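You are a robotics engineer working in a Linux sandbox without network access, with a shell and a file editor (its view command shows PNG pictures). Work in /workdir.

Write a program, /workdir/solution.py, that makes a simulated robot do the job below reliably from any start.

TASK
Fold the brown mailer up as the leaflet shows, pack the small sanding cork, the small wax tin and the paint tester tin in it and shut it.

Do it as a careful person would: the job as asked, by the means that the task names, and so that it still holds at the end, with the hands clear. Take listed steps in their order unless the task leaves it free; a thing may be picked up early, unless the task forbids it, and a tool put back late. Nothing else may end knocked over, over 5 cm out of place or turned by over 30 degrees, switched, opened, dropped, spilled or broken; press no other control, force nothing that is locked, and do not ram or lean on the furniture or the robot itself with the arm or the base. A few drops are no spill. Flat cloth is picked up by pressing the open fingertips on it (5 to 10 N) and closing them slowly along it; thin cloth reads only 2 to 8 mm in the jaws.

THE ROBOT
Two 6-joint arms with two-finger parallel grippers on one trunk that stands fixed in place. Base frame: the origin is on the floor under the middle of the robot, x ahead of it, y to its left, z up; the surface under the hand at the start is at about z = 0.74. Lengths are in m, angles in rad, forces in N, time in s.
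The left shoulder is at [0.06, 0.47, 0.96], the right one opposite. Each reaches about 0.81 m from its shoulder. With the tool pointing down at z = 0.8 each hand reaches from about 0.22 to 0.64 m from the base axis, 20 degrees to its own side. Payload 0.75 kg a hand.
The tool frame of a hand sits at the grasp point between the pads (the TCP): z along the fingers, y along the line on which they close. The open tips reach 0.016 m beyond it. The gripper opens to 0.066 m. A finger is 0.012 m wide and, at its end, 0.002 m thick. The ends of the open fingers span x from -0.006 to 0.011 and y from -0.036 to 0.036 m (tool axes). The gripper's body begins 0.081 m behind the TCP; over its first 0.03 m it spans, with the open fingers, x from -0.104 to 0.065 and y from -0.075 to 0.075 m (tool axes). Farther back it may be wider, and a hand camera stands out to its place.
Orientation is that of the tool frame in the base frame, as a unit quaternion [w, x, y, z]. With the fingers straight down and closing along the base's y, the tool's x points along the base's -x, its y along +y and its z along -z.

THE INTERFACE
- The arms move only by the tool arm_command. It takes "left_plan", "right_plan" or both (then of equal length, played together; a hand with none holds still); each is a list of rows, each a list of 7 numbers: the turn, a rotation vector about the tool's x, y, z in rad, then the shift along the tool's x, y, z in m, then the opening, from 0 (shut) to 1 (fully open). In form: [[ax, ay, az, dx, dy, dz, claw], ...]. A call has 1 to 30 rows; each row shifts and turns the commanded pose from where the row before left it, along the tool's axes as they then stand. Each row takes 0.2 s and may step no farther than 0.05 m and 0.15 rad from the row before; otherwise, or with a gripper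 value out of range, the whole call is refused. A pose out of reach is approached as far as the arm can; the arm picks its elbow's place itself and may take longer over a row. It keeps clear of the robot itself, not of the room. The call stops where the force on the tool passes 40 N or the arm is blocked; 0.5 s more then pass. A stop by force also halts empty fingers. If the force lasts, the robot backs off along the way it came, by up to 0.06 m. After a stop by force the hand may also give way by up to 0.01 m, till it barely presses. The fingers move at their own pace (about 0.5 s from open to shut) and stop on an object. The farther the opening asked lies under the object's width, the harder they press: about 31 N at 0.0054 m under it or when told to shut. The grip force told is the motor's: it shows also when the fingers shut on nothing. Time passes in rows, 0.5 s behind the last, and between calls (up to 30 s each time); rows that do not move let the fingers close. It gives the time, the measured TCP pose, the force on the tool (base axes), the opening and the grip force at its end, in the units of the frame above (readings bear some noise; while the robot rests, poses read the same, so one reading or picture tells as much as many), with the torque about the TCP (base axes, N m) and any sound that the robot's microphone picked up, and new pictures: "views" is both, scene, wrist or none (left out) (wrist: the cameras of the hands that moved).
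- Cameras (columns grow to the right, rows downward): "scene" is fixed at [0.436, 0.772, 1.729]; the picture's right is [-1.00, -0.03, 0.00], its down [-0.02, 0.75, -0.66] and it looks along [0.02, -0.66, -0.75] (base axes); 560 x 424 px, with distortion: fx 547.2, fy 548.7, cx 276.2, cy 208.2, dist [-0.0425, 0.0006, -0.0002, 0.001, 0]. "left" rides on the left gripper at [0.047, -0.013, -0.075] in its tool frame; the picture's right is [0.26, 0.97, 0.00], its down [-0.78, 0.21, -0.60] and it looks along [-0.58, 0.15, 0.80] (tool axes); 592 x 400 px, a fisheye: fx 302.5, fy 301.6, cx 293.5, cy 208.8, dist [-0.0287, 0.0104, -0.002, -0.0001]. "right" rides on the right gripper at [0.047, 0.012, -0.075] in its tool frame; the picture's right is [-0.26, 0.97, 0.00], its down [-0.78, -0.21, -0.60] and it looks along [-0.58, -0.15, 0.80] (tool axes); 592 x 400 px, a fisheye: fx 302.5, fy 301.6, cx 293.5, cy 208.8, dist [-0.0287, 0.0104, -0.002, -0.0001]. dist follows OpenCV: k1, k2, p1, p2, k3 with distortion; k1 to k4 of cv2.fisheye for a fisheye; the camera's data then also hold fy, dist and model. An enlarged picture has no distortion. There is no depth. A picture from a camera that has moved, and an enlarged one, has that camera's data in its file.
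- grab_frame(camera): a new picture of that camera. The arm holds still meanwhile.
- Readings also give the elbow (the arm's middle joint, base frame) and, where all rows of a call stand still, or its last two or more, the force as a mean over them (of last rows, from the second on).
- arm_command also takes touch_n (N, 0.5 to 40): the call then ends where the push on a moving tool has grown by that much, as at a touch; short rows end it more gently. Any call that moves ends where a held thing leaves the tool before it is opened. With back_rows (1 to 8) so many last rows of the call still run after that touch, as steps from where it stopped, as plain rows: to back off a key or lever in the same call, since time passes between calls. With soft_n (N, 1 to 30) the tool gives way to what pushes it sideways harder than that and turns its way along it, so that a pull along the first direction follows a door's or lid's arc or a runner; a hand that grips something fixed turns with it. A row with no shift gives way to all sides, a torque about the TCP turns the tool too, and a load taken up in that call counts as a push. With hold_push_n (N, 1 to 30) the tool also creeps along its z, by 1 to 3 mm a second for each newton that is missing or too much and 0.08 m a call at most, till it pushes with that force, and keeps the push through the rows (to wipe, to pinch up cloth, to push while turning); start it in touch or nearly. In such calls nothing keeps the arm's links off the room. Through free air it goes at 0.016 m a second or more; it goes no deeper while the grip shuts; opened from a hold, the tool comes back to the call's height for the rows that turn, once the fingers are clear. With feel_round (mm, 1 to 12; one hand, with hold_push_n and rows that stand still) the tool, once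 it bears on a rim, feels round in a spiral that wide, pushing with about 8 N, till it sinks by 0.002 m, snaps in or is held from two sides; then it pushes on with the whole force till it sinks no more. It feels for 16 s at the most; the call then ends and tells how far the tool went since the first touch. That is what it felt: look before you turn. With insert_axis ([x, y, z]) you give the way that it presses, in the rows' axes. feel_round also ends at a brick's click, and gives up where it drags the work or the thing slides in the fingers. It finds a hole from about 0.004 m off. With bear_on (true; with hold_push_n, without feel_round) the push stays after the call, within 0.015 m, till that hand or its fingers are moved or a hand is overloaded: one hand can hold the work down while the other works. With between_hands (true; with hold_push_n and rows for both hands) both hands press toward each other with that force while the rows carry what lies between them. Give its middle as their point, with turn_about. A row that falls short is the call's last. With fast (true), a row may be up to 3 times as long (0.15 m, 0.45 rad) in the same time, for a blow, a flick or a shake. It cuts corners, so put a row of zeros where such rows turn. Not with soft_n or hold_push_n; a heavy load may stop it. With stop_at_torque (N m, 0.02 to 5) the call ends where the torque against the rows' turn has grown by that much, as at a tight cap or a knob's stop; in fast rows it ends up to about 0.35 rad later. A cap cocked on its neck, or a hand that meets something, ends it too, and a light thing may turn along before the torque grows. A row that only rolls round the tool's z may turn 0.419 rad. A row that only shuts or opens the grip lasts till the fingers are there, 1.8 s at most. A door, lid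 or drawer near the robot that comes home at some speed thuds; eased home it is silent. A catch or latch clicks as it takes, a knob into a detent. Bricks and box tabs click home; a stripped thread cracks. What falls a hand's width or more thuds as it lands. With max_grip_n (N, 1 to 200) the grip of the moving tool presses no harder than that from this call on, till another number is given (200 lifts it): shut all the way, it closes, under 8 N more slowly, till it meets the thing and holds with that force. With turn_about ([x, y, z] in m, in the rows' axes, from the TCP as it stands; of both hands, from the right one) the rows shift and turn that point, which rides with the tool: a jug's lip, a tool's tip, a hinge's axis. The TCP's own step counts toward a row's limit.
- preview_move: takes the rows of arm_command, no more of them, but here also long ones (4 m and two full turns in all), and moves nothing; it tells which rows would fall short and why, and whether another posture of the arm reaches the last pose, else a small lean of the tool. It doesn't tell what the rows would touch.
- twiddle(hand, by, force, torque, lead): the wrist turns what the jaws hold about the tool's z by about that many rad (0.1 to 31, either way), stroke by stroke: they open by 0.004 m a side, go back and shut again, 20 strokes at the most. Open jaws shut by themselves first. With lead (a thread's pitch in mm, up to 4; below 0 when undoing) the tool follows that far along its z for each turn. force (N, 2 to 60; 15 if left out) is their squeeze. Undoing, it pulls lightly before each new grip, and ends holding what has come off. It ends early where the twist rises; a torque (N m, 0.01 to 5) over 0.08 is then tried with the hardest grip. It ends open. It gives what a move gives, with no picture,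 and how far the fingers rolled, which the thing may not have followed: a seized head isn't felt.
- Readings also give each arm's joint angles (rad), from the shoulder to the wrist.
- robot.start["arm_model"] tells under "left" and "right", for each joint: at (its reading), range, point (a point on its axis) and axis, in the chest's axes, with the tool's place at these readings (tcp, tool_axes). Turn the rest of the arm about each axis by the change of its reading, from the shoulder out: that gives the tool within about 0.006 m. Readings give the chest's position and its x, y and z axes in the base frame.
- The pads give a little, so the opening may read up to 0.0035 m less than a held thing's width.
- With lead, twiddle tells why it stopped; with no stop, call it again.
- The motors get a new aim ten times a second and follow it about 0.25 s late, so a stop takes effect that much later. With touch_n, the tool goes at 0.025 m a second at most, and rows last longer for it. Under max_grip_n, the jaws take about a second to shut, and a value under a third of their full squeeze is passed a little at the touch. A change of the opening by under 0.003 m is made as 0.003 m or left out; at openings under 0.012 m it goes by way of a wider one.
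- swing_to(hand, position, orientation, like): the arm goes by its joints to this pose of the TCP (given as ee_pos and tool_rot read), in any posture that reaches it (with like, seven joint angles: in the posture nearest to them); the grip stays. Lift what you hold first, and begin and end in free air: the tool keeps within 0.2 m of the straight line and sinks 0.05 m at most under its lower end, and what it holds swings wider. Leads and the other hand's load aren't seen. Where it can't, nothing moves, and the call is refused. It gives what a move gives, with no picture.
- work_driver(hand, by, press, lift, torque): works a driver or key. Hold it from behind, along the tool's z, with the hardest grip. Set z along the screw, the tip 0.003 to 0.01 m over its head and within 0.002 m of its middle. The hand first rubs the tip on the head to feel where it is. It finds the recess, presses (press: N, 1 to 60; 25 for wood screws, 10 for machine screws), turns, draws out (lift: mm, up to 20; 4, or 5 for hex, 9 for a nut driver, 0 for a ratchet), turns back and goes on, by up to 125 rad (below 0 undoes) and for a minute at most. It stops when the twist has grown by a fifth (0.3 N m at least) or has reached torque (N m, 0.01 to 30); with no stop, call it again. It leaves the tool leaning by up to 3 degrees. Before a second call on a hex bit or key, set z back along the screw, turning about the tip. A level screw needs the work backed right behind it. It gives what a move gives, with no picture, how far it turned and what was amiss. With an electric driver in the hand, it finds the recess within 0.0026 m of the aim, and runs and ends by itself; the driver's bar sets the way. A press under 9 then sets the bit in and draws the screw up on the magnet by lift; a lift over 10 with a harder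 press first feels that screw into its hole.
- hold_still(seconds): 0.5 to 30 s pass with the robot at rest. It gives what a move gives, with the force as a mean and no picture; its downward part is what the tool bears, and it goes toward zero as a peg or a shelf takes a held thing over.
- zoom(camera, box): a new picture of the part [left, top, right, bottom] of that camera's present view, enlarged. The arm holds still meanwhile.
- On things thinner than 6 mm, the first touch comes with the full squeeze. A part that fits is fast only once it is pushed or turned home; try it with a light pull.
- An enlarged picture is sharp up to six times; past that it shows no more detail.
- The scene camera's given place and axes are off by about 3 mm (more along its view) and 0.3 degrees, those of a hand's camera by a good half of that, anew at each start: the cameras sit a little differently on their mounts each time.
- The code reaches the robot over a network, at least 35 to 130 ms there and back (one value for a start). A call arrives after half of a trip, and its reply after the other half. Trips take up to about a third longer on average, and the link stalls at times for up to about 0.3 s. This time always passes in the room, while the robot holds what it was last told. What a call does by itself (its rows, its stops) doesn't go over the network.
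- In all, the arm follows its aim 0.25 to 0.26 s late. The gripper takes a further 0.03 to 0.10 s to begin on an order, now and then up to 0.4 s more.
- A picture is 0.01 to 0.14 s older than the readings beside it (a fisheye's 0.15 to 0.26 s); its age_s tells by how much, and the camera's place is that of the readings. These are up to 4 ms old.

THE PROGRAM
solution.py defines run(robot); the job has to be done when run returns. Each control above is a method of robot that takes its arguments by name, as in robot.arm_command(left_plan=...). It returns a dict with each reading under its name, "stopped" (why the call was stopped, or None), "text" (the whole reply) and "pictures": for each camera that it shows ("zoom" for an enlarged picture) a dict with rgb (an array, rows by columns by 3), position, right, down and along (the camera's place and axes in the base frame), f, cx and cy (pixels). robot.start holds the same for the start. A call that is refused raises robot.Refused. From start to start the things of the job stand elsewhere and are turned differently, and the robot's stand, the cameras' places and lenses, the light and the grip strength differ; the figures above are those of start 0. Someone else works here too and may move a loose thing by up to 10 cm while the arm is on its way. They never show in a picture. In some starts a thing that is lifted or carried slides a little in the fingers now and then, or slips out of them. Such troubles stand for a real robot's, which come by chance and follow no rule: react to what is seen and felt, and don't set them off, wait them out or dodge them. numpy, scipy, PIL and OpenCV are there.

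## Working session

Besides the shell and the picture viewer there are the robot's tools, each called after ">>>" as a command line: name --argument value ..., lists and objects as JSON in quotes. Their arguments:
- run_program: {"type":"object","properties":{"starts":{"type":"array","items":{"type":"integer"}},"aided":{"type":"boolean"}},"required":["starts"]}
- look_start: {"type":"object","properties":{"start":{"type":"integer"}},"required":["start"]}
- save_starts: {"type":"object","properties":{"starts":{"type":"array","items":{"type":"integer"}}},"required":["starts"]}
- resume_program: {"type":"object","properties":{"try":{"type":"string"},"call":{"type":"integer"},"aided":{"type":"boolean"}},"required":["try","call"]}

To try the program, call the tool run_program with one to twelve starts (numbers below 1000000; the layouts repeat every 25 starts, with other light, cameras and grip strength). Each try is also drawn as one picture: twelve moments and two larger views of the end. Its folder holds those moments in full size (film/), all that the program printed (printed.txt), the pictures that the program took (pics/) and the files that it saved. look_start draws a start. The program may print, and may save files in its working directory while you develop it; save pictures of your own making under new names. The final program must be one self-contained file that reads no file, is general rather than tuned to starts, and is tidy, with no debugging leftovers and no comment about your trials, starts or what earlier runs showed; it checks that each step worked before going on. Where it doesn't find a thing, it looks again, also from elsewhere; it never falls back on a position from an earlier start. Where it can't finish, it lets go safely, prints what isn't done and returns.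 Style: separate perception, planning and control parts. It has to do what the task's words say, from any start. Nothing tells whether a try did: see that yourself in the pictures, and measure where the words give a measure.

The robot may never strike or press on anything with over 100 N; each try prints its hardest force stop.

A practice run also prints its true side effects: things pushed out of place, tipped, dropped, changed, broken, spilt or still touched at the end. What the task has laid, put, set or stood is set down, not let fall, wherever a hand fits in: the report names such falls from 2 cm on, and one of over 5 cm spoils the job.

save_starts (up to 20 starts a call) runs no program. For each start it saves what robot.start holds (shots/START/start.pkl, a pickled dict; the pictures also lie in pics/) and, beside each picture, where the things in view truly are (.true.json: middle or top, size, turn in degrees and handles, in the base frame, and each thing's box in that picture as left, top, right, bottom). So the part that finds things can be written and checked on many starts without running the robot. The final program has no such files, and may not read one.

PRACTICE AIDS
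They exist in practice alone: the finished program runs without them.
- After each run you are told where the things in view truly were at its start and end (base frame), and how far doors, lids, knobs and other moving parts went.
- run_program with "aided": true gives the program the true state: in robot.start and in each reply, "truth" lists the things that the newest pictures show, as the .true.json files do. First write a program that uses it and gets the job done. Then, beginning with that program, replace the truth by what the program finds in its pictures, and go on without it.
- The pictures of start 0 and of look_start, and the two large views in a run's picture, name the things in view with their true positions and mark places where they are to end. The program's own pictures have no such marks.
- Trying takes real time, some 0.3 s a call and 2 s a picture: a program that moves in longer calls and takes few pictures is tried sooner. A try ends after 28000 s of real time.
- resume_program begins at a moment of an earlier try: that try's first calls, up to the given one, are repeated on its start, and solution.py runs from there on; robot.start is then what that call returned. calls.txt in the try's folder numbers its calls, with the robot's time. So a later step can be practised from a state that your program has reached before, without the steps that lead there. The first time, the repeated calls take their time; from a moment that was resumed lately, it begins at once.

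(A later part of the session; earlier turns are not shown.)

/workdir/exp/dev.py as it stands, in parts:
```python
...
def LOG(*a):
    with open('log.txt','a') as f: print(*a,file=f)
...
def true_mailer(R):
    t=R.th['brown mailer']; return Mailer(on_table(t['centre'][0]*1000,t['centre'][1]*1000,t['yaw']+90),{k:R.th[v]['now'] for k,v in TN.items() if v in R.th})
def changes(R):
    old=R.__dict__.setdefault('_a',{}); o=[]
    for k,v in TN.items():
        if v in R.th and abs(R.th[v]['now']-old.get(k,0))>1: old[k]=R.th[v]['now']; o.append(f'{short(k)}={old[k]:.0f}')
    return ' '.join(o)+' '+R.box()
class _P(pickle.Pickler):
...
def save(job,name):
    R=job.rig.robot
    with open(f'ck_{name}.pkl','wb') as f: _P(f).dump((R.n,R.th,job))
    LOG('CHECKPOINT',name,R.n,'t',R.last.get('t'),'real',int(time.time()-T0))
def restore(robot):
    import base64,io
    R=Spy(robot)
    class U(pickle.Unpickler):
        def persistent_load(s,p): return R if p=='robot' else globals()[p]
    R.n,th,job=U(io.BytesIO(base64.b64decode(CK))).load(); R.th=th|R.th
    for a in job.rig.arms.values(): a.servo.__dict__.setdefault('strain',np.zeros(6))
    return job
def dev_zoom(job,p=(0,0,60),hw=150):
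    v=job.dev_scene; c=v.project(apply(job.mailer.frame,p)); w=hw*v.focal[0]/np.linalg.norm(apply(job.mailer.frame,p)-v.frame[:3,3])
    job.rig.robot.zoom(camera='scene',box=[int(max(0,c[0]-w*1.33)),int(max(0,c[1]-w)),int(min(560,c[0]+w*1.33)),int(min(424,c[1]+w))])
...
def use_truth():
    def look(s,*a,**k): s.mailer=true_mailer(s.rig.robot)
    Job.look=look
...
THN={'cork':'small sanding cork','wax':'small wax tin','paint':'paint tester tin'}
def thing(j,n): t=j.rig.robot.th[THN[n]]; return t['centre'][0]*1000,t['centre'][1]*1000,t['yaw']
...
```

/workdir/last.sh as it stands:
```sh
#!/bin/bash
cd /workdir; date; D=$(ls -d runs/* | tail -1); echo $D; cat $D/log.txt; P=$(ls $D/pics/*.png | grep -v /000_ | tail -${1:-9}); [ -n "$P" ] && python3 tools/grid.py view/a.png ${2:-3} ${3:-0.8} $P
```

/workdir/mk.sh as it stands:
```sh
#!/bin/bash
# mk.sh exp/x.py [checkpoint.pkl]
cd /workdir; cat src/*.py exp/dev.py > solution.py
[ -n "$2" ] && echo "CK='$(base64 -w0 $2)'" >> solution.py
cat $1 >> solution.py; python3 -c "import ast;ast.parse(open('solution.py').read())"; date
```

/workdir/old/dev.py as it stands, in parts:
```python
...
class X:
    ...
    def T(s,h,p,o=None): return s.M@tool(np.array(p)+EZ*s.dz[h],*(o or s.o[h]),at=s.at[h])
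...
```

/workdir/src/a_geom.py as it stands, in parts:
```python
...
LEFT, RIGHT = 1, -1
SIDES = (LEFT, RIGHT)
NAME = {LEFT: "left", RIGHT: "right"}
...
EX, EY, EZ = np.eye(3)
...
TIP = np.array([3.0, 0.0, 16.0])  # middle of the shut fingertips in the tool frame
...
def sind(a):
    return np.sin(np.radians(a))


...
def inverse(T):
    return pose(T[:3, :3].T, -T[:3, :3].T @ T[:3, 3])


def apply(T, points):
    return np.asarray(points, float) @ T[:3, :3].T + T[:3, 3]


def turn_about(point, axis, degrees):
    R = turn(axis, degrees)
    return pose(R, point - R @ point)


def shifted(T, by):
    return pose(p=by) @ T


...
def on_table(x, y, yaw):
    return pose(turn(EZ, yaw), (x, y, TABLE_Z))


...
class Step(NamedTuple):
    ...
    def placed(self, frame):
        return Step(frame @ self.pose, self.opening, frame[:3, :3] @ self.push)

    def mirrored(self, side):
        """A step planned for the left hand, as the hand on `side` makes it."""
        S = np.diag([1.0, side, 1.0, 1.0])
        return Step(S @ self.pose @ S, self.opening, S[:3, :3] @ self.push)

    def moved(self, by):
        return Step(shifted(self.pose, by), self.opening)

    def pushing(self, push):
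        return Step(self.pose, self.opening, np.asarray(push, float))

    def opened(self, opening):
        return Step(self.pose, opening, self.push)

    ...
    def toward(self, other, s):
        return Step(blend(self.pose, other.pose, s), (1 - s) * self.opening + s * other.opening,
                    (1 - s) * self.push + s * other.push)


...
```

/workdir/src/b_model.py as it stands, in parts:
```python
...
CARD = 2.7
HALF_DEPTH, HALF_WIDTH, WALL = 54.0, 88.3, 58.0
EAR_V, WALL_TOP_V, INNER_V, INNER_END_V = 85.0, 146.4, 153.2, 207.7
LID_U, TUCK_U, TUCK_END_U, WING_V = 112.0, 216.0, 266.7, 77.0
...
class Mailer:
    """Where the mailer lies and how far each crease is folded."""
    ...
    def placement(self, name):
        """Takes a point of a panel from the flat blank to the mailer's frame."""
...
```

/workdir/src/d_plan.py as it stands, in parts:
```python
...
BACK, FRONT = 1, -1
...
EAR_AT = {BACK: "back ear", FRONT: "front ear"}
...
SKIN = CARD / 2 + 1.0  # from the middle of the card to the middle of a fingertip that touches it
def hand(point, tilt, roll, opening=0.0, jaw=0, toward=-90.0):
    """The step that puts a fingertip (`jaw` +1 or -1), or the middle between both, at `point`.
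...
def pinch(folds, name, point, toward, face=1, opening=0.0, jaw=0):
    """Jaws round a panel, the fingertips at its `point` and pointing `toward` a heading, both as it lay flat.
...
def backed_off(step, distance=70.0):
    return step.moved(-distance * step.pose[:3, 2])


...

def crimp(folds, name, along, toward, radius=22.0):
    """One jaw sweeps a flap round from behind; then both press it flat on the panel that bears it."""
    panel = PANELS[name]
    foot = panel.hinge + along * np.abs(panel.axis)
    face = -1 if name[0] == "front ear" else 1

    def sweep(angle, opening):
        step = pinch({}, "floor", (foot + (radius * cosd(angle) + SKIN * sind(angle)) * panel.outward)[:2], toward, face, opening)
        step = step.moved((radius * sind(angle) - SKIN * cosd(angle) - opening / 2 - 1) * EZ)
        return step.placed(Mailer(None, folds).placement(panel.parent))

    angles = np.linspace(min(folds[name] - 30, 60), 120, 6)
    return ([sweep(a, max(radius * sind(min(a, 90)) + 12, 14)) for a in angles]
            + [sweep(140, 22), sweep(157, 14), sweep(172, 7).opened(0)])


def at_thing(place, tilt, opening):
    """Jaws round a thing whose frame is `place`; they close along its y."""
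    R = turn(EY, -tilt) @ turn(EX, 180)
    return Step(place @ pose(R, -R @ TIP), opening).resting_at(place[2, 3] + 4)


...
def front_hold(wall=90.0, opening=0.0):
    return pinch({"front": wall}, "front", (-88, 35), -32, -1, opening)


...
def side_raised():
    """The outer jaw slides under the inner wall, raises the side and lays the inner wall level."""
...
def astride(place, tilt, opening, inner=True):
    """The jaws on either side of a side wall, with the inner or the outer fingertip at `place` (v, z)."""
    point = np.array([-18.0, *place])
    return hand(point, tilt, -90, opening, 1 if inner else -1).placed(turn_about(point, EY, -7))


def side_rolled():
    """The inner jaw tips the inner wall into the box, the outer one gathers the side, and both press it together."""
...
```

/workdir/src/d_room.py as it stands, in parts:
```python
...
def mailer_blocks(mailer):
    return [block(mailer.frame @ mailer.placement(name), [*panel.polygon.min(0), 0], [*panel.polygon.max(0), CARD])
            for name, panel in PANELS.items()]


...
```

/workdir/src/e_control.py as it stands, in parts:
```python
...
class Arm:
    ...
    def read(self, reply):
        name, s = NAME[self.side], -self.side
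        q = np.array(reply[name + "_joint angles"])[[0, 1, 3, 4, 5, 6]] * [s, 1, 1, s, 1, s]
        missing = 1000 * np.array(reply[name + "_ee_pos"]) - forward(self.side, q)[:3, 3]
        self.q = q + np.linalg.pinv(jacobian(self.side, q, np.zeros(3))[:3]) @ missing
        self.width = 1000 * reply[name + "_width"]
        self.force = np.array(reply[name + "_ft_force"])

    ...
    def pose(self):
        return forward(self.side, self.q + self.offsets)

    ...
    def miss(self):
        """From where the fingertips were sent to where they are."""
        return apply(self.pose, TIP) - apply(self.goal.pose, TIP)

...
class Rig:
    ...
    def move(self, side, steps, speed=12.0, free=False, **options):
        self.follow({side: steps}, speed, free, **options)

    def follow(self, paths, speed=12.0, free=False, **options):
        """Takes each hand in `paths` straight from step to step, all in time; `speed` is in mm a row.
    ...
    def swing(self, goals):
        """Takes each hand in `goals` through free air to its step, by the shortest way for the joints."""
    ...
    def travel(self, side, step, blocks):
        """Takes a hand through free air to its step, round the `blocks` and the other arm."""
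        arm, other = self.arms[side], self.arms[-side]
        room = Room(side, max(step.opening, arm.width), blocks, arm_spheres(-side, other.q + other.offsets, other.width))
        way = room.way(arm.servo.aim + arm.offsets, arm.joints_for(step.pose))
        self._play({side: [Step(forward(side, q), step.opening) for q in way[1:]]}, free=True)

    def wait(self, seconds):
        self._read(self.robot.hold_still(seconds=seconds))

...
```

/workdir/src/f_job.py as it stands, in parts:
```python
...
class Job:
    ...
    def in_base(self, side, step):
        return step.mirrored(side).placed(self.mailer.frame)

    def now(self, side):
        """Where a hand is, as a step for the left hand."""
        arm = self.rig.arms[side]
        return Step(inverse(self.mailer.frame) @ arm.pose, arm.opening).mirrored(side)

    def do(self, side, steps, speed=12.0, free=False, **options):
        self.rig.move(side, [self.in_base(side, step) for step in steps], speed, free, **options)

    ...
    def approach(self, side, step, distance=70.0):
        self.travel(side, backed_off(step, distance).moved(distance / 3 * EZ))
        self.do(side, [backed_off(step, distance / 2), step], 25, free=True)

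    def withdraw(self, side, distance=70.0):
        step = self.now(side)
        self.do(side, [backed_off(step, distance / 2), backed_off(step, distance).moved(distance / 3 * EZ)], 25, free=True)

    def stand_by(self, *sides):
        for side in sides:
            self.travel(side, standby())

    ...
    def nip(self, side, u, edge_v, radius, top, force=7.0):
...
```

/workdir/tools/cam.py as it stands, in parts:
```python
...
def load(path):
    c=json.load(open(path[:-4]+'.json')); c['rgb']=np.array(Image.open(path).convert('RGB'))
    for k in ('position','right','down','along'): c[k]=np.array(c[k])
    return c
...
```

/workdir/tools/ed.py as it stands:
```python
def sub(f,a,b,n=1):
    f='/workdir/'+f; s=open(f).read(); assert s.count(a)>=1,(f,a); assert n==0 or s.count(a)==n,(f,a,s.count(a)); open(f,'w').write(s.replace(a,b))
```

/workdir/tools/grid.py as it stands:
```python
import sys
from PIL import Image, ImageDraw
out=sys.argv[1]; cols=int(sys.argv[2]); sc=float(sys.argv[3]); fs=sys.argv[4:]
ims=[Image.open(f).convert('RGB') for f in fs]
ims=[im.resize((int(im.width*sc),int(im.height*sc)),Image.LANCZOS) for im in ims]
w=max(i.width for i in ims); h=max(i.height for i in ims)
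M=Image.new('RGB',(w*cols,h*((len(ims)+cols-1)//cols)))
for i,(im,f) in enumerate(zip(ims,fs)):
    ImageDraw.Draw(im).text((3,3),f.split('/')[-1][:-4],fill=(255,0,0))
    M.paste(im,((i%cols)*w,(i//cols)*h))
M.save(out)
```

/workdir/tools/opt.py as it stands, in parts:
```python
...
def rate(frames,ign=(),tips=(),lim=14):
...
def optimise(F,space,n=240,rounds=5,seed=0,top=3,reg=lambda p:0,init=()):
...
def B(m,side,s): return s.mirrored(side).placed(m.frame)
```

```bash
cd /workdir && cat > exp/lib1.py <<'EOF'
def hold_front(j,side,to):
    s=front_hold(j.mailer.folds['front'],30); j.approach(side,s); j.do(side,[s.opened(0),front_hold()])
    j.rig.move(side,[front_hold().mirrored(side).placed(to)],15); j.mailer=Mailer(to,j.mailer.folds); j.do(side,[front_hold().pushing(-16*EZ)]); j.look()
def let_go(j,side): j.do(side,[j.now(side).opened(26)]); j.withdraw(side); j.look()
def raise_side(j,side):
    for i in range(4):
        j.nip(side,-10,INNER_END_V,58,46); j.look(); f=j.mailer.folds
        if f['top',side]+f['inner',side]>7: break
    j.withdraw(side)
    S=side_raised(); j.approach(side,S[0]); j.do(side,S[1:4],8)
    for a,b in ((4,7),(7,9),(9,12)): j.do(side,S[a:b])
    j.rig.wait(4); j.do(side,S[10:5:-1]); j.withdraw(side); j.look()
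def info(j,side,tag):
    R=j.rig.robot; j.look(); f=j.mailer.folds; e=apply(j.mailer.placement(('inner',side)),[0,212.3*side,CARD/2])
    LOG(tag,R.n,'ff',R.last.get(NAME[side]+'_finger_force'),'w%.1f'%j.rig.arms[side].width,[f[k,side] for k in('outer','top','inner')],e[1:],'dz%.1f'%j.rig.arms[side].miss[2])
def do_crimp(j,side,end):
    f=j.mailer.folds; E=(EAR_AT[end],LEFT); S=crimp(f|{E:f[EAR_AT[end],side]},E,end*88,-90-end*30)
    j.approach(side,S[0],40); j.do(side,S[1:6]); j.do(side,S[6:-1]+[S[-1].opened(9)]); j.do(side,S[-2::-1]); j.withdraw(side,40); j.look()
def press_top(j,side):
    s=astride((83,61),0,0)
    j.do(side,[astride((HALF_WIDTH+SKIN,10),0,10,False).opened(22),s.opened(22).moved(15*EZ)],15,free=True); info(j,side,'released')
    j.do(side,[s.moved(15*EZ)]*3+[s.moved(8*EZ)],8,free=True)
    for f in (6,12,18): j.do(side,[s.pushing(-f*EZ)]*2,4); info(j,side,('press',f))
    j.do(side,[s.moved(20*EZ)]); info(j,side,'up'); j.withdraw(side); j.stand_by(side)
def roll(j,side):
    S=side_rolled(); j.travel(side,S[0].moved([0,35,5]))
    j.do(side,S[:9]); info(j,side,'rolled'); j.do(side,[astride((HALF_WIDTH+SKIN+1,z),t,w,False) for z,t,w in ((34,2,26),(24,0,30),(18,0,33),(10,0,35))]); info(j,side,'down')
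    A=lambda w,z=10: astride((HALF_WIDTH+SKIN,z),0,max(w,10),False).opened(w)
    j.do(side,[A(w) for w in (29,23,17,9.5)]); info(j,side,'shut')
    for i in range(5):
        j.do(side,[A(10,0).opened(14),A(10,14).opened(14),A(10,14).opened(14)]); j.do(side,[A(9.5,14)]); j.rig.wait(.5)
        j.do(side,[A(9.5,-2)],2); info(j,side,('slide',i))
        if j.mailer.folds['top',side]>79.5: break
EOF
cat exp/lib1.py > exp/e31.py; cat >> exp/e31.py <<'EOF'
def run(robot):
    use_truth(); j=restore(robot); j.look(); side=LEFT; R=j.rig.robot
    press_top(j,side); let_go(j,-side); j.stand_by(-side); info(j,side,'free'); dev_zoom(j); save(j,'side1')
    side=RIGHT; hold_front(j,-side,on_table(425,-30*side,0)); do_crimp(j,side,BACK); do_crimp(j,side,FRONT); raise_side(j,side); save(j,'raised2'); roll(j,side)
    press_top(j,side); let_go(j,-side); j.stand_by(-side); info(j,side,'free'); dev_zoom(j); save(j,'side2')
EOF
ls runs/049*; ./mk.sh exp/e31.py runs/049_start19/ck_end.pkl
```

```text
calls.txt
ck_end.pkl
film
film.png
log.txt
printed.txt
solution.py
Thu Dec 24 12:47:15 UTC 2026
```

>>> resume_program --try "049_start19" --call 245 --aided true

```text
start 19: the program ran to its end; ended at 606 s after 66 calls; force stops 0; side effects: none; picture: runs/050_start19/film.png
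truly, at the start (base frame, m): brown mailer middle [0.297, -0.059, 0.741], turned -90.0 degrees; small sanding cork middle [0.324, 0.331, 0.749], turned 111.0 degrees; brown mailer inside top [0.301, -0.059, 0.743], turned -90.0 degrees; small wax tin middle [0.401, 0.208, 0.75], turned 74.0 degrees; paint tester tin middle [0.493, 0.274, 0.753], turned -133.0 degrees; brown mailer back wall middle [0.38, -0.059, 0.741], turned to -0.0 degrees (shut 90.0, open 0.0); brown mailer left back ear middle [0.378, 0.05, 0.741], turned to 0.0 degrees (shut 90.0, open 0.0); brown mailer left outer wall middle [0.296, 0.058, 0.741], turned to -0.0 degrees (shut 90.0, open 0.0); brown mailer left wall top middle [0.296, 0.091, 0.741], turned to 0.0 degrees (shut 90.0, open 0.0); brown mailer lid middle [0.461, -0.059, 0.741], turned to -0.0 degrees (shut 90.0, open 0.0); brown mailer left lid wing middle [0.461, 0.04, 0.741], turned to 0.0 degrees (shut 90.0, open 0.0); brown mailer front wall middle [0.214, -0.059, 0.741], turned to -0.0 degrees (shut 90.0, open 0.0); brown mailer left inner wall middle [0.296, 0.123, 0.741], turned to 0.0 degrees (shut 90.0, open 0.0); brown mailer left front ear middle [0.215, 0.049, 0.741], turned to -0.0 degrees (shut 90.0, open 0.0); brown mailer right back ear middle [0.378, -0.167, 0.741], turned to 0.0 degrees (shut 90.0, open 0.0); brown mailer right outer wall middle [0.297, -0.177, 0.741], turned to -0.0 degrees (shut 90.0, open 0.0)
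truly, at the end (base frame, m): brown mailer middle [0.427, 0.036, 0.741], turned -89.0 degrees; small sanding cork middle [0.324, 0.331, 0.749], turned 111.0 degrees; brown mailer inside top [0.431, 0.036, 0.743], turned -89.0 degrees; small wax tin middle [0.408, 0.349, 0.75], turned 74.0 degrees; paint tester tin middle [0.493, 0.274, 0.753], turned -133.0 degrees; brown mailer left lid wing middle [0.48, 0.135, 0.853], turned to 1.2 degrees (shut 90.0, open 0.0); brown mailer right lid wing middle [0.483, -0.062, 0.853], turned to 0.0 degrees (shut 90.0, open 0.0); brown mailer left wall top middle [0.425, 0.121, 0.8], turned to 81.1 degrees (shut 90.0, open 0.0); brown mailer right wall top middle [0.428, -0.05, 0.8], turned to 83.5 degrees (shut 90.0, open 0.0); brown mailer left outer wall middle [0.425, 0.124, 0.771], turned to 89.6 degrees (shut 90.0, open 0.0); brown mailer right outer wall middle [0.428, -0.053, 0.771], turned to 89.5 degrees (shut 90.0, open 0.0); brown mailer right front ear middle [0.397, -0.05, 0.769], turned to 89.5 degrees (shut 90.0, open 0.0); brown mailer left inner wall middle [0.425, 0.117, 0.772], turned to 98.1 degrees (shut 90.0, open 0.0); brown mailer right inner wall middle [0.428, -0.046, 0.772], turned to 95.7 degrees (shut 90.0, open 0.0); brown mailer right back ear middle [0.458, -0.049, 0.769], turned to 89.5 degrees (shut 90.0, open 0.0); brown mailer tuck flap middle [0.482, 0.036, 0.93], turned to -0.0 degrees (shut 90.0, open 0.0)
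truly, parts that move: brown mailer back wall turns from 90 (shut) to 0 (open) degrees: -0 at the start, -0 to 91.2 on the way, 89.5 at the end; brown mailer left back ear turns from 90 (shut) to 0 (open) degrees: 0 at the start, 0 to 90.1 on the way, 89.5 at the end; brown mailer left outer wall turns from 90 (shut) to 0 (open) degrees: -0 at the start, -0 to 90.4 on the way, 89.6 at the end; brown mailer left wall top turns from 90 (shut) to 0 (open) degrees: 0 at the start, 0 to 81.1 on the way, 81.1 at the end; brown mailer lid turns from 90 (shut) to 0 (open) degrees: -0 at the start, -0.2 to -0 on the way, -0.1 at the end; brown mailer left lid wing turns from 90 (shut) to 0 (open) degrees: 0 at the start, 0 to 1.3 on the way, 1.2 at the end; brown mailer front wall turns from 90 (shut) to 0 (open) degrees: -0 at the start, -0 to 89.2 on the way, 89.2 at the end; brown mailer left inner wall turns from 90 (shut) to 0 (open) degrees: 0 at the start, 0 to 108.9 on the way, 98.1 at the end
```

```bash
cd /workdir && ./last.sh 2 2 1
```

```text
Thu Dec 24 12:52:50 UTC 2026
runs/050_start19
246 l [-18  84  76] miss [ 4.3 -1.8 11.1] f [ 2.1 -2.1 -8.4] w22 front=84 back=90 feL=90 beL=90 oL=90 tL=80 iL=99 wL=1 feR=71 beR=71 box 430 -41 743 yaw -89 tilt 1
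released 246 ff 0.0 w21.7 [89.6, 80.2, 99.0] [80.8  1.6] dz11.1
248 l [-18  84  61] miss [-1.5  1.7 -0.9] f [-0.5  0.4 -3.6] w0  box 429 -41 741 yaw -89 tilt 0
('press', 6) 248 ff 15.6 w0.0 [90.4, 80.2, 99.0] [80.8  1.5] dz-0.9
('press', 12) 249 ff 15.0 w0.0 [89.7, 80.2, 99.0] [80.8  1.6] dz-0.7
('press', 18) 250 ff 15.3 w0.0 [89.7, 80.6, 99.0] [81.2  1.5] dz-1.0
up 251 ff 15.2 w0.0 [89.6, 80.6, 98.6] [80.8  1.5] dz1.3
252 l [-28  84 175] miss [-0.6 -0.6  0.1] f [-0.6  1.   0.8] w0 front=88 back=91 
254 r [29 90 35] miss [ 2.4 -1.8  5.6] f [-0.3  0.1 -4.3] w26 beR=70 
255 r [ -9 103 119] miss [ 1.3 -1.1  6.7] f [ 3.9 -3.  -5.9] w26  
free 256 ff 0.0 w62.0 [89.6, 80.6, 98.6] [80.8  1.5] dz0.7
CHECKPOINT side1 257 t None real 63
262 l [-54  35  35] miss [-1.   0.  -0.3] f [  0.    0.5 -10.1] w2 front=89 box 425 31 743 yaw -89 tilt 2
265 r [51 76 35] miss [ 1.6  3.  -0.4] f [ 0.6 -1.6 -1.1] w33 beR=113 
266 r [52 64 35] miss [ 1.   2.5 -1.6] f [-0.4 -0.3  0.7] w8 back=90 beR=162 box 426 33 742 yaw -89 tilt 0
267 r [ 55 103  35] miss [ 0.7 -0.2  0.3] f [ 1.6 -1.7 -1.9] w26 beR=82 
271 r [-53  76  35] miss [ 2.9  2.6 -1.3] f [-0.  -1.5  0.3] w34 feR=115 
272 r [-54  64  35] miss [ 3.7  4.7 -1.8] f [ 0.7 -3.5 -2.5] w9 feR=161 
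273 r [-56 103  35] miss [ 0.4 -0.3 -1.2] f [ 0.7 -1.  -0.9] w26 feR=81 
280 r [-10 157  41] miss [-0.9  1.9 -2.9] f [ 0.6 -4.   1.6] w63 tR=19 iR=26 box 426 35 742 yaw -89 tilt 0
281 r [-11 174  48] miss [-0.2 -0.3 -0.6] f [-0.4  0.7  1.7] w62 tR=4 iR=8 
285 r [-15 155  31] miss [0.4 0.9 0. ] f [ 0.  -0.5 -1.2] w62 oR=2 tR=6 iR=9 
286 r [-18 120  96] miss [ 0.3  3.1 -2.5] f [-0.  -1.2 -1.4] w62 feR=85 oR=46 tR=10 iR=12 
287 r [-20  60 110] miss [2.2 2.1 0.4] f [-0.6 -0.4 -1.7] w62 feR=90 oR=90 
288 r [-20  43  91] miss [3.4 0.9 3.7] f [ 1.  -2.4 -2.9] w61 tR=60 iR=22 
290 r [-18 120  96] miss [ 0.6 -0.7  1.7] f [ 0.8 -1.  -3.1] w62 feR=85 oR=50 tR=34 iR=9 
CHECKPOINT raised2 291 t 567.6 real 195
293 r [-18  78  43] miss [ 3.3 -2.9  6.3] f [-1.1  1.1 -3.4] w26 feR=90 beR=90 oR=90 tR=100 iR=23 
rolled 293 ff 0.0 w25.8 [90.4, 99.5, 23.2] [-31.7  26. ] dz6.3
294 r [-18  73  10] miss [ 0.  -2.2  2.3] f [ 0.5 -0.1 -2.2] w34 iR=55 
down 294 ff 1.0 w33.7 [90.2, 99.1, 54.6] [-55.4   5.3] dz2.3
295 r [-18  85  10] miss [ 1.2 -2.6  3. ] f [-1.7  2.3  0.5] w10 tR=70 iR=109 
shut 295 ff 8.3 w10.5 [89.8, 69.5, 108.7] [-80.1   2.8] dz3.0
296 r [-18  85  14] miss [-1.1 -0.9  0.2] f [ 1.  -0.6 -0.9] w14 tR=80 iR=100 
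  call 297 {'heard': 'click, click'}
  SOUND 297 heard: click, click
299 r [-18  85  -2] miss [ 2.5 -2.1  6.8] f [ 2.4 -2.5 -7.4] w12 tR=83 iR=96 
('slide', 0) 299 ff 0.1 w12.5 [89.5, 83.3, 95.9] [-80.7   1.2] dz6.8
released 300 ff 0.1 w21.8 [89.5, 83.4, 95.9] [-80.8   1.2] dz-0.4
('press', 6) 302 ff 16.4 w0.0 [90.5, 83.4, 95.8] [-80.7   1.1] dz2.0
('press', 12) 303 ff 16.3 w0.0 [90.5, 83.4, 95.8] [-80.7   1.1] dz2.0
('press', 18) 304 ff 17.1 w0.0 [90.4, 83.4, 95.8] [-80.7   1.1] dz2.0
up 305 ff 17.2 w0.0 [89.5, 83.5, 95.7] [-80.7   1.2] dz1.2
308 l [-54  34  34] miss [-3.4  3.8 -3.9] f [ 0.6 -0.6  1.2] w26  
free 310 ff 0.1 w61.9 [89.5, 83.5, 95.7] [-80.7   1.2] dz0.3
CHECKPOINT side2 311 t None real 274
```

View /workdir/view/a.png

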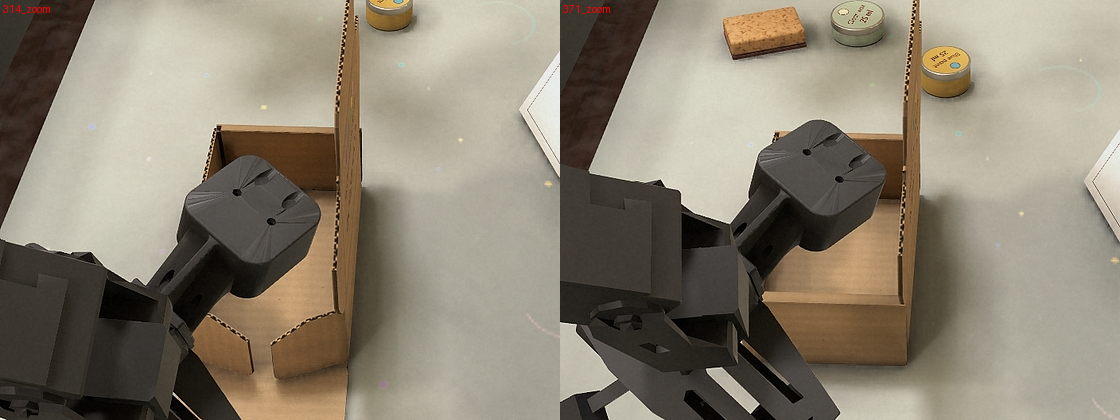

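```bash
cd /workdir && cat >> src/d_plan.py <<'EOF'
def wing_turned(folds, angle, opening=0.0, toward=-130, point=(172, 104), face=1):
    name = "wing", LEFT
    return pinch(folds | {name: angle}, name, point, toward, face, opening)


def tuck_turned(folds, angle, opening=0.0, toward=-120, point=(240, 50), face=1):
    return pinch(folds | {"tuck": angle}, "tuck", point, toward, face, opening)


EOF
cat > tools/s9.py <<'EOF'
exec(open('/workdir/tools/opt.py').read())
BOX={'front':90,'back':90}
for s in SIDES:
    for n in ('front ear','back ear','outer','top','inner'): BOX[n,s]=90
def W(a): return {('wing',s):a for s in SIDES}
def Fw(x,toward,face,u,top=78):
    fr=[]
    for a in np.linspace(0,top,5):
        m=Mailer(on_table(x,0,0),BOX|W(a)); st=wing_turned(BOX,a,24 if a==0 else 3,toward,(u,106),face); fr.append((m,{s:B(m,s,st) for s in SIDES}))
    return rate(fr,ign=('wingL','wingR'))
def Ft(x,y,toward,face,v,u,top=85):
    fr=[]
    for a in np.linspace(0,top,5):
        m=Mailer(on_table(x,y,0),BOX|W(88)|{'tuck':a}); st=tuck_turned(BOX,a,24 if a==0 else 3,toward,(u,v),face); fr.append((m,{LEFT:B(m,LEFT,st)}))
    return rate(fr,ign=('tuck',))
if __name__=='__main__':
    optimise(Fw,dict(x=(410,430),toward=(-175,-90),face=[1,-1],u=(165,182)),n=40,rounds=3)
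    optimise(Ft,dict(x=(410,430),y=[0],toward=(-240,-90),face=[1,-1],v=(0,58),u=(238,252)),n=80,rounds=3)
EOF
time python3 tools/s9.py
```

```text
0 x=423 toward=-152 face=1 u=165 []
0 x=418 toward=-158 face=1 u=167 []
0 x=421 toward=-153 face=1 u=169 []
0 x=418 y=0 toward=-117 face=-1 v=56 u=243 []
0 x=416 y=0 toward=-101 face=-1 v=57 u=247 []
0 x=418 y=0 toward=-108 face=-1 v=58 u=245 []
real	0m4.879s
user	0m8.528s
sys	0m0.148s
```

```bash
cd /workdir && python3 - <<'EOF'
exec(open('tools/ed.py').read())
sub('src/d_plan.py','def crimp(folds, name, along, toward, radius=22.0):','def crimp(folds, name, along, toward, face=1, radius=22.0):',1)
sub('src/d_plan.py','''    face = -1 if name[0] == "front ear" else 1
''','',1)
sub('exp/lib1.py','E,end*88,-90-end*30)','E,end*88,-90-end*30,end)',1)
EOF
cat > tools/s10.py <<'EOF'
exec(open('/workdir/tools/s9.py').read().split("if __name__")[0])
def Fc(x,toward,face,u):
    fr=[]; S=crimp(BOX|W(38),('wing',LEFT),u,toward,face)
    for st,a in zip([backed_off(S[0],40)]+S,[38,38,38,53,75,98,120,140,157,168]):
        m=Mailer(on_table(x,0,0),BOX|W(a)); fr.append((m,{s:B(m,s,st.opened(max(st.opening,9))) for s in SIDES}))
    return rate(fr,ign=('wingL','wingR','lid'))
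def Fd(x,toward,face,v):
    fr=[]; S=crimp(BOX|{'tuck':45},'tuck',v,toward,face)
    for st,a in zip([backed_off(S[0],40)]+S,[45,45,45,57,78,99,120,140,157,168]):
        m=Mailer(on_table(x,0,0),BOX|W(88)|{'tuck':a}); fr.append((m,{s:B(m,s,st.opened(max(st.opening,9))) for s in (LEFT,)}))
    return rate(fr,ign=('tuck','lid'))
for top in (78,85,90,95): print(top,Fw(420,-150,1,168,top)[:3],Fw(420,-165,1,168,top)[:3])
for top in (85,100,110,120): print(top,Ft(420,0,-105,-1,57,246,top)[:3])
optimise(Fc,dict(x=[420],toward=(-140,-90),face=[1,-1],u=(160,175)),n=20,rounds=2)
optimise(Fd,dict(x=[420],toward=(-200,-160),face=[1,-1],v=[0]),n=20,rounds=2)
for f in (1,-1): print(Fd(420,-170,f,0)[:3],Fc(420,-115,f,168)[:3])
EOF
time python3 tools/s10.py
```

```text
78 [(13.2, 'Lsing'), (13.2, 'Rsing'), (53.9, 'Lreach')] [(10.1, 'Lrail/Rrail@4'), (32.5, 'Lsing'), (32.5, 'Rsing')]
85 [(4.4, 'Lrail/Rrail@4'), (12.6, 'Lsing'), (12.6, 'Rsing')] [(0.1, 'Lrail/Rrail@4'), (32.3, 'Lsing'), (32.3, 'Rsing')]
90 [(-6.0, 'Lrail/Rrail@4'), (12.5, 'Lsing'), (12.5, 'Rsing')] [(-6.0, 'Lrail/Rrail@4'), (32.2, 'Lsing'), (32.2, 'Rsing')]
95 [(-19.1, 'Lrail/Rrail@4'), (12.4, 'Lsing'), (12.4, 'Rsing')] [(-15.9, 'Lrail/Rrail@4'), (31.2, 'Lfing-/tuck@4'), (31.2, 'Rfing+/tuck@4')]
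85 [(15.4, 'Lfing+/wingL@4'), (22.0, 'Ltip+/wingL@4'), (34.7, 'Lsing')]
100 [(2.4, 'Lfing+/wingL@4'), (11.6, 'Ltip+/wingL@4'), (28.8, 'Ltip-/wingL@4')]
110 [(-28.8, 'Lfing+/wingL@4'), (12.2, 'Ltip+/wingL@4'), (21.0, 'Ltip-/wingL@4')]
120 [(-5.6, 'Lfing+/wingL@4'), (6.8, 'Lfing-/wingL@4'), (12.6, 'Ltip+/wingL@4')]
0 x=420 toward=-108 face=-1 u=161 []
0 x=420 toward=-139 face=1 u=172 []
0 x=420 toward=-113 face=-1 u=174 []
12769 x=420 toward=-175 face=-1 v=0 [(-99.0, 'L/UNREACH@0')]
12769 x=420 toward=-198 face=1 v=0 [(-99.0, 'L/UNREACH@0')]
12769 x=420 toward=-199 face=1 v=0 [(-99.0, 'L/UNREACH@0')]
[(-99.0, 'L/UNREACH@0')] [(33.0, 'Lsing'), (33.0, 'Rsing'), (38.4, 'Lq46')]
[(-99.0, 'L/UNREACH@0')] [(33.1, 'Lsing'), (33.1, 'Rsing'), (67.9, 'Lreach')]
real	0m3.664s
user	0m5.397s
sys	0m0.096s
```

```bash
cd /workdir && cat >> src/d_plan.py <<'EOF'
def on_lid(lid, reach, v=0.0):
    """Where a fingertip touches the outside of the lid, `reach` from its crease."""
    return apply(Mailer(None, {"back": 90, "lid": lid}).placement("lid"), [LID_U + reach, v, -1])


EOF
cat > tools/s11.py <<'EOF'
exec(open('/workdir/tools/s10.py').read().split("for top in")[0])
for f in (1,-1):
    for t in (-150,-135,-120): print(f,t,Fd(420,t,f,10)[:3])
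def Fp(u,v,tilt,w,z,lean=0,dv=0):
    m=Mailer(on_table(420,0,0),BOX); a=at_thing(pose(p=(u,v,CARD+z)),tilt,w+8); fr=[]
    tip=apply(a.pose,TIP)-np.sign(v)*(w/2+4)*EY
    b=a.placed(turn_about(tip,EX,np.sign(v)*lean)).moved(np.sign(v)*dv*EY)
    for st in (a.moved(70*EZ),a.moved(35*EZ),a,a.toward(b,.5),b,backed_off(b,40),backed_off(b,80)): fr.append((m,{LEFT:B(m,LEFT,st)}))
    return rate(fr)[:4]
print(Fp(-10,29,10,44,8,18,19)); print(Fp(4,-29,12,44,3,18,19)); print(Fp(22,8,27,50,3))
def Fl(tilt,roll,toward,r,v):
    fr=[]
    for a in (-5,10,30,50,70,90):
        m=Mailer(on_table(420,0,0),BOX|W(90)|{'tuck':100,'lid':max(a,0)}); fr.append((m,{LEFT:B(m,LEFT,hand(on_lid(a,r,v),tilt,roll,0,toward=toward))}))
    return rate(fr,tips=('lid',))
optimise(Fl,dict(tilt=(20,80),roll=(-100,100),toward=(-170,-80),r=(70,90),v=[0]),n=80,rounds=3)
EOF
time python3 tools/s11.py
```

```text
1 -150 [(16.0, 'Lreach'), (38.2, 'Lsing'), (64.7, 'Lq5')]
1 -135 [(29.2, 'Lsing'), (32.0, 'Lfing+/wingL@9'), (33.7, 'Lreach')]
1 -120 [(9.8, 'Lfing-/wingL@9'), (21.8, 'Lfing+/wingL@9'), (28.7, 'Lsing')]
-1 -150 [(18.0, 'Lreach'), (37.5, 'Lsing'), (41.3, 'Lq46')]
-1 -135 [(23.2, 'Lfing-/wingL@9'), (24.4, 'Lfing+/wingL@9'), (28.9, 'Lsing')]
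-1 -120 [(-15.2, 'Lfing+/wingL@9'), (21.0, 'Lfing-/wingL@9'), (28.7, 'Lsing')]
[(2.7, 'Lreach'), (9.4, 'Lfing-/innerL@2'), (11.8, 'Lfing-/topL@2'), (14.0, 'Lfing+/front@4')]
[(4.0, 'Lreach'), (5.9, 'Lcam/lid@3'), (7.3, 'Lcam/tuck@0'), (7.6, 'Lfing+/innerR@2')]
[(18.0, 'Ltip+/floor@2'), (22.8, 'Ltip-/floor@2'), (29.7, 'Lreach'), (30.8, 'Lsing')]
123 tilt=56 roll=5 toward=-115 r=74 v=0 [(6.0, 'Lcam/outerL@5'), (6.3, 'Lcam/topL@5'), (6.4, 'Lfing-/lid@1'), (7.8, 'Lfing+/lid@5')]
152 tilt=47 roll=6 toward=-114 r=90 v=0 [(4.0, 'Lfing-/lid@1'), (5.0, 'Lreach'), (5.8, 'Ltip-/tuck@1'), (6.2, 'Lfing-/tuck@1')]
419 tilt=59 roll=-2 toward=-119 r=76 v=0 [(-1.2, 'Lcam/outerL@5'), (-0.3, 'Lcam/topL@5'), (2.1, 'Lreach'), (2.9, 'Lcam/back_earL@5')]
real	0m3.118s
user	0m5.231s
sys	0m0.075s
```

```bash
cd /workdir && cat > exp/lib2.py <<'EOF'
def where(j):
    R=j.rig.robot; M=inverse(true_mailer(R).frame)
    LOG('  things',*[f"{n} {apply(M,np.array(R.th[THN[n]]['centre'])*1000)}{'' if R.th[THN[n]]['n']==R.n else '?'} y{R.th[THN[n]]['yaw']:.0f} t{R.th[THN[n]]['tilt']:.0f}" for n in THN])
def pack(j,side,n,u,v,tilt,w,z,out,yaw):
    r=j.rig; x,y,_=thing(j,n); a=at_thing(shifted(on_table(x,y,yaw),z*EZ),tilt,66); blocks=mailer_blocks(j.mailer)+j.other_blocks()
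    r.travel(side,a.moved(60*EZ),blocks); r.move(side,[a],20,free=True); r.move(side,[a.opened(0)]); LOG('grip',n,r.arms[side].width)
    M=j.mailer.frame; b=at_thing(pose(p=(u,v,CARD+z)),tilt,0)
    go=lambda S,*p,**k: r.move(side,[s.placed(M) for s in S],*p,**k)
    r.move(side,[a.opened(0).moved(80*EZ)],25); r.swing({side:b.moved([-u-45,150-v,80]).placed(M)}); go([b.moved([-20*sind(tilt),0,80])],25,free=True); go([b.moved(12*EZ)],15); LOG(r.arms[side].miss); go([b],6); LOG('down',r.arms[side].miss); where(j)
    b=b.opened(w+8); go([b])
    if out:
        s=np.sign(v); b=b.placed(turn_about(apply(b.pose,TIP)-s*(w/2+4)*EY,EX,s*18)).moved(s*out*EY); go([b],4); LOG('pushed',r.arms[side].miss); where(j)
    go([backed_off(b,40),backed_off(b,80)],15,free=True); j.look(); where(j); LOG(changes(r.robot))
def both(j,steps,*a,**k):
    j.rig.follow({s:[j.in_base(s,t) for t in steps] for s in SIDES},*a,**k); LOG(j.rig.robot.n,'both',*[j.rig.arms[s].miss for s in SIDES],changes(j.rig.robot))
def wings(j):
    f=j.mailer.folds; T=lambda a,w=0: wing_turned(f,a,w,-155,(168,106))
    for s in SIDES: j.approach(s,T(f['wing',s],24))
    both(j,[T(0)]); both(j,[T(a) for a in (20,40,60,78)]); j.rig.wait(4); both(j,[T(60),T(40),T(40,24)]); both(j,[backed_off(T(40,24),60)],25,free=True); j.look()
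    S=crimp(f|{('wing',LEFT):38},('wing',LEFT),168,-120)
    for s in SIDES: j.approach(s,S[0],40)
    both(j,S[1:3]); both(j,S[3:6]); both(j,S[6:-1]+[S[-1].opened(8)]); j.rig.wait(1); both(j,S[-2:1:-1]); both(j,[backed_off(S[2],60)],25,free=True); j.look()
def tuck(j,hold,w):
    f=j.mailer.folds; T=lambda a,w=0: tuck_turned(f,a,w,-108,(246,56),-1)
    j.approach(LEFT,T(f['tuck'],24)); j.do(LEFT,[T(0)]); j.do(LEFT,[T(a) for a in (20,40,60,85)]); j.rig.wait(4); j.do(LEFT,[T(65),T(45),T(45,24)]); j.withdraw(LEFT,50); j.look(); save(j,'tuck1')
    S=crimp(j.mailer.folds,'tuck',10,-140,-1)
    j.approach(LEFT,S[0],40); j.do(LEFT,S[1:3]); j.do(LEFT,S[3:6]); j.do(LEFT,S[6:-1]+[S[-1].opened(w)]); j.rig.wait(hold); j.do(LEFT,S[-2:1:-1]); j.withdraw(LEFT,50); j.look()
EOF
cat exp/lib1.py exp/lib2.py > exp/e32.py; cat >> exp/e32.py <<'EOF'
def run(robot):
    use_truth(); j=restore(robot); j.look(); R=j.rig.robot; LOG(R.th[THN['cork']])
    pack(j,LEFT,'paint',-10,29,12,44,8,19,0)
    cy=(thing(j,'cork')[2]+90+90)%180-90
    pack(j,LEFT,'cork',4,-29,16,44,3,19,cy)
    pack(j,LEFT,'wax',22,8,27,50,3,0,0); j.stand_by(LEFT); R.grab_frame(camera='right'); save(j,'packed')
    wings(j); j.stand_by(RIGHT); dev_zoom(j); save(j,'wings')
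    tuck(j,20,0); dev_zoom(j); save(j,'tuck')
    L=lambda a: hand(on_lid(a,80),np.interp(a,[0,90],[62,30]),5,0,toward=np.interp(a,[0,90],[-135,-100]))
    j.approach(LEFT,L(-8),40)
    for A in ((10,30,50),(58,),(66,),(76,),(86,),(92,)): j.do(LEFT,[L(a) for a in A],6)
    j.do(LEFT,[L(92).pushing(-8*EZ)]); dev_zoom(j); j.rig.wait(3); j.do(LEFT,[L(a) for a in (85,70,50,30)]); j.withdraw(LEFT); dev_zoom(j); save(j,'shut')
EOF
python3 -c "
import json,glob
for t in json.load(open(glob.glob('shots/19/pics/*scene.true.json')[0])):
    if 'cork' in str(t): print(t)
" | cut -c1-600
./mk.sh exp/e32.py runs/050_start19/ck_side2.pkl
```

```text
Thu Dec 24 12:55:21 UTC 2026
```

```bash
cd /workdir && python3 -c "
import json,glob
d=json.load(open(glob.glob('shots/19/pics/*scene.true.json')[0]))
print(type(d), list(d)[:5] if isinstance(d,dict) else '')
for t in (d['things'] if isinstance(d,dict) else d):
    if 'cork' in str(t) or 'tin' in t['name']: print(t)
" | cut -c1-600
```

```text
<class 'dict'> ['time_s', 'things']
{'name': 'small sanding cork', 'centre': [0.324, 0.331, 0.749], 'size': [0.044, 0.068, 0.019], 'yaw': 111.0, 'tilt': 0, 'foot_top_z': [0.74, 0.759], 'box': [188, 167, 221, 188]}
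{'name': 'small wax tin', 'centre': [0.401, 0.208, 0.75], 'size': [0.05, 0.05, 0.02], 'yaw': 74.0, 'tilt': 0, 'foot_top_z': [0.74, 0.76], 'box': [219, 200, 243, 221]}
{'name': 'paint tester tin', 'centre': [0.493, 0.274, 0.753], 'size': [0.044, 0.044, 0.026], 'yaw': -133.0, 'tilt': 0, 'foot_top_z': [0.74, 0.766], 'box': [265, 182, 285, 203]}
```

>>> resume_program --try "050_start19" --call 311 --aided true

```text
start 19: the program ran to its end; ended at 791 s after 87 calls; force stops 0; side effects: none; picture: runs/051_start19/film.png
truly, at the start (base frame, m): brown mailer middle [0.297, -0.059, 0.741], turned -90.0 degrees; small sanding cork middle [0.324, 0.331, 0.749], turned 111.0 degrees; brown mailer inside top [0.301, -0.059, 0.743], turned -90.0 degrees; small wax tin middle [0.401, 0.208, 0.75], turned 74.0 degrees; paint tester tin middle [0.493, 0.274, 0.753], turned -133.0 degrees; brown mailer back wall middle [0.38, -0.059, 0.741], turned to -0.0 degrees (shut 90.0, open 0.0); brown mailer left back ear middle [0.378, 0.05, 0.741], turned to 0.0 degrees (shut 90.0, open 0.0); brown mailer left outer wall middle [0.296, 0.058, 0.741], turned to -0.0 degrees (shut 90.0, open 0.0); brown mailer left wall top middle [0.296, 0.091, 0.741], turned to 0.0 degrees (shut 90.0, open 0.0); brown mailer lid middle [0.461, -0.059, 0.741], turned to -0.0 degrees (shut 90.0, open 0.0); brown mailer left lid wing middle [0.461, 0.04, 0.741], turned to 0.0 degrees (shut 90.0, open 0.0); brown mailer front wall middle [0.214, -0.059, 0.741], turned to -0.0 degrees (shut 90.0, open 0.0); brown mailer left inner wall middle [0.296, 0.123, 0.741], turned to 0.0 degrees (shut 90.0, open 0.0); brown mailer left front ear middle [0.215, 0.049, 0.741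], turned to -0.0 degrees (shut 90.0, open 0.0); brown mailer right back ear middle [0.378, -0.167, 0.741], turned to 0.0 degrees (shut 90.0, open 0.0); brown mailer right outer wall middle [0.297, -0.177, 0.741], turned to -0.0 degrees (shut 90.0, open 0.0)
truly, at the end (base frame, m): brown mailer middle [0.312, -0.036, 0.741], turned -73.0 degrees; small sanding cork middle [0.337, -0.081, 0.752], turned 113.0 degrees; brown mailer inside top [0.316, -0.035, 0.743], turned -73.0 degrees; small wax tin middle [0.336, -0.021, 0.753], turned 92.0 degrees; paint tester tin middle [0.491, 0.284, 0.753], turned -131.0 degrees; brown mailer right lid wing middle [0.373, -0.114, 0.852], turned to 43.8 degrees (shut 90.0, open 0.0); brown mailer tuck flap middle [0.343, -0.027, 0.924], turned to 37.4 degrees (shut 90.0, open 0.0); brown mailer left lid wing middle [0.321, 0.063, 0.852], turned to 41.0 degrees (shut 90.0, open 0.0); brown mailer lid middle [0.361, -0.022, 0.852], turned to 1.5 degrees (shut 90.0, open 0.0); brown mailer right wall top middle [0.337, -0.118, 0.8], turned to 83.6 degrees (shut 90.0, open 0.0); brown mailer right outer wall middle [0.338, -0.121, 0.771], turned to 89.5 degrees (shut 90.0, open 0.0); brown mailer right inner wall middle [0.336, -0.114, 0.772], turned to 95.7 degrees (shut 90.0, open 0.0); brown mailer right back ear middle [0.366, -0.109, 0.769], turned to 89.5 degrees (shut 90.0, open 0.0); brown mailer right front ear middle [0.308, -0.127, 0.769], turned to 89.5 degrees (shut 90.0, open 0.0); brown mailer left wall top middle [0.288, 0.045, 0.8], turned to 81.1 degrees (shut 90.0, open 0.0); brown mailer back wall middle [0.364, -0.021, 0.771], turned to 91.1 degrees (shut 90.0, open 0.0)
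truly, parts that move: brown mailer back wall turns from 90 (shut) to 0 (open) degrees: -0 at the start, -0 to 91.3 on the way, 91.1 at the end; brown mailer left back ear turns from 90 (shut) to 0 (open) degrees: 0 at the start, 0 to 90.1 on the way, 89.5 at the end; brown mailer left outer wall turns from 90 (shut) to 0 (open) degrees: -0 at the start, -0 to 90.4 on the way, 89.6 at the end; brown mailer left wall top turns from 90 (shut) to 0 (open) degrees: 0 at the start, 0 to 81.1 on the way, 81.1 at the end; brown mailer lid turns from 90 (shut) to 0 (open) degrees: -0 at the start, -0.6 to 13.5 on the way, 1.5 at the end; brown mailer left lid wing turns from 90 (shut) to 0 (open) degrees: 0 at the start, -0.2 to 75 on the way, 41 at the end; brown mailer front wall turns from 90 (shut) to 0 (open) degrees: -0 at the start, -0 to 89.5 on the way, 89.5 at the end; brown mailer left inner wall turns from 90 (shut) to 0 (open) degrees: 0 at the start, 0 to 99.9 on the way, 98.1 at the end
```

```bash
cd /workdir && ./last.sh 6 3 0.7
```

```text
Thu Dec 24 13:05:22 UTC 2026
runs/051_start19
{'name': 'small sanding cork', 'centre': [0.324, 0.331, 0.749], 'size': [0.044, 0.068, 0.019], 'yaw': 111.0, 'tilt': 0, 'foot_top_z': [0.74, 0.759], 'n': 0}
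grip paint 42.4
  call 315 {'stopped': 'stopped in row 4 (left hand): the held thing left the tool; the commanded pose is now the measured one'}
[1.7 1.1 0.7]
down [ 0.7  1.  -0.1]
  things cork [-97.8 296.8   9. ] y111 t0 wax [-13.5 313.3  10. ] y74 t0 paint [ 68.3 246.8  13. ] y-131 t0
pushed [1.4 0.6 0.6]
  things cork [-97.8 296.8   9. ] y111 t0 wax [-13.5 313.3  10. ] y74 t0 paint [ 68.3 246.8  13. ] y-131 t0
  things cork [-97.8 296.8   9. ] y111 t0 wax [-13.5 313.3  10. ] y74 t0 paint [ 68.3 246.8  13. ] y-131 t0
front=89 back=90 feL=90 beL=90 oL=90 tL=81 iL=98 wL=1 feR=90 beR=90 oR=90 tR=84 iR=96 box 427 36 741 yaw -89 tilt 0
grip cork 43.0
[ 0.6 -0.4  0.5]
down [ 0.9 -1.4  0.8]
  things cork [  7.5 -31.1  14. ] y92 t1 wax [-13.5 313.3  10. ] y74 t0 paint [ 68.3 246.8  13. ] y-131 t0
pushed [ 0.6  0.3 -0.4]
  things cork [ 10.2 -43.2  12. ] y96 t0 wax [-12.5 314.3  10. ] y74 t0 paint [ 69.3 247.8  13. ] y-131 t0
  things cork [ 10.2 -43.2  12. ] y96 t0 wax [-12.5 314.3  10. ] y74 t0 paint [ 69.3 247.8  13. ] y-131 t0
 
grip wax 48.599999999999994
[-0.7 -1.1  0.1]
down [ 2.8 -4.3  9.5]
  things cork [  9.2 -43.2  12. ] y96 t0 wax [23.1  5.6 22. ] y75 t1 paint [ 66.4 249.9  13. ] y-131 t0
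  things cork [  8.2 -43.2  12. ] y95 t0 wax [23.1  5.6 13. ] y75 t0 paint [ 66.4 249.9  13. ] y-131 t0
 box 429 33 741 yaw -89 tilt 0
CHECKPOINT packed 346 t None real 332
351 both [ 0.  -0.9  0.2] [-0.2  2.1  1.3] wL=-0 
352 both [ 0.8 -0.4  0.9] [0.1 1.2 0.7] wL=75 wR=79 box 428 30 742 yaw -87 tilt 0
354 both [ 1.1 -0.6  0.4] [1.5 0.7 1.2] wL=41 wR=44 
355 both [ 0.9 -1.3  1. ] [0.3 0.6 0.7]  
360 both [ 1.   1.6 -0.2] [ 1.6 -1.   0.5]  box 425 28 741 yaw -85 tilt 0
361 both [5.5 8.7 0.2] [ 8.3 -8.2 -0.3] lid=1 box 414 25 742 yaw -86 tilt 0
362 both [ 1.   0.7 -0.1] [ 1.5 -0.8  0.1]  box 407 23 741 yaw -89 tilt 0
364 both [ 0.4  0.  -0. ] [ 0.6  0.3 -0.3]  box 399 23 741 yaw -88 tilt 0
365 both [0.7 0.5 0.4] [ 1.1 -1.1 -1.3]  
CHECKPOINT wings 367 t None real 394
371 l [ 21  56 165] miss [-0.6 -0.1  0.1] f [-1.6  2.1  1.5] w2 back=91 lid=13 tuck=68 box 425 24 743 yaw -88 tilt 1
373 l [ 29  56 184] miss [ 0.   0.2 -0.3] f [-0.2  0.1 -0.2] w24 lid=2 tuck=38 box 411 25 741 yaw -88 tilt 0
CHECKPOINT tuck1 374 t 729.8 real 427
377 l [ 47  10 178] miss [2.5 0.7 3.2] f [ 0.4 -1.3 -2. ] w30 lid=4 
378 l [ 46  10 154] miss [ 4.3  0.7 10.2] f [ 2.9 -4.9 -6.9] w34 lid=11 box 409 25 741 yaw -87 tilt 0
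379 l [ 48  10 142] miss [13.3  0.2 23.9] f [ 1.4 -5.  -9.3] w0 lid=4 tuck=49 box 410 25 747 yaw -87 tilt 6
381 l [ 47  10 178] miss [ 0.  -0.3  0.8] f [-1.5  1.8  0.5] w29 lid=1 tuck=38 box 391 23 741 yaw -84 tilt 0
CHECKPOINT tuck 383 t None real 482
387 l [ -6   0 113] miss [1.8 1.  0.5] f [-0.8  0.4 -0.3] w0 lid=4 box 331 14 741 yaw -80 tilt 0
388 l [-13   0 104] miss [3.3 0.9 3.5] f [-0.2 -1.4 -3.1] w0 lid=6 tuck=40 box 329 9 741 yaw -80 tilt 0
389 l [-18   0  94] miss [3.9 0.7 4.3] f [ 0.1 -2.  -3.1] w0 lid=8 tuck=45 box 326 -1 741 yaw -80 tilt 0
390 l [-23   0  81] miss [2.9 0.4 3.4] f [-0.7 -0.1 -1.5] w0 lid=3 tuck=38 box 314 -21 741 yaw -76 tilt 0
391 l [-26   0  67] miss [ 7.8  0.6 10.1] f [  1.4  -6.2 -11.2] w0  box 314 -29 742 yaw -76 tilt 0
392 l [-26   0  59] miss [ 8.8 -4.7 18. ] f [  2.6  -8.2 -15.7] w0 lid=4 box 316 -36 742 yaw -75 tilt 0
393 l [-26   0  59] miss [ 8.4 -3.9 17.4] f [  2.7  -8.1 -18.1] w0 lid=6 
396 l [ 16   0 130] miss [ 0.1 -0.4  0.2] f [-1.2  2.   1.2] w0 lid=2 box 312 -36 741 yaw -73 tilt 0
CHECKPOINT shut 398 t None real 527
```

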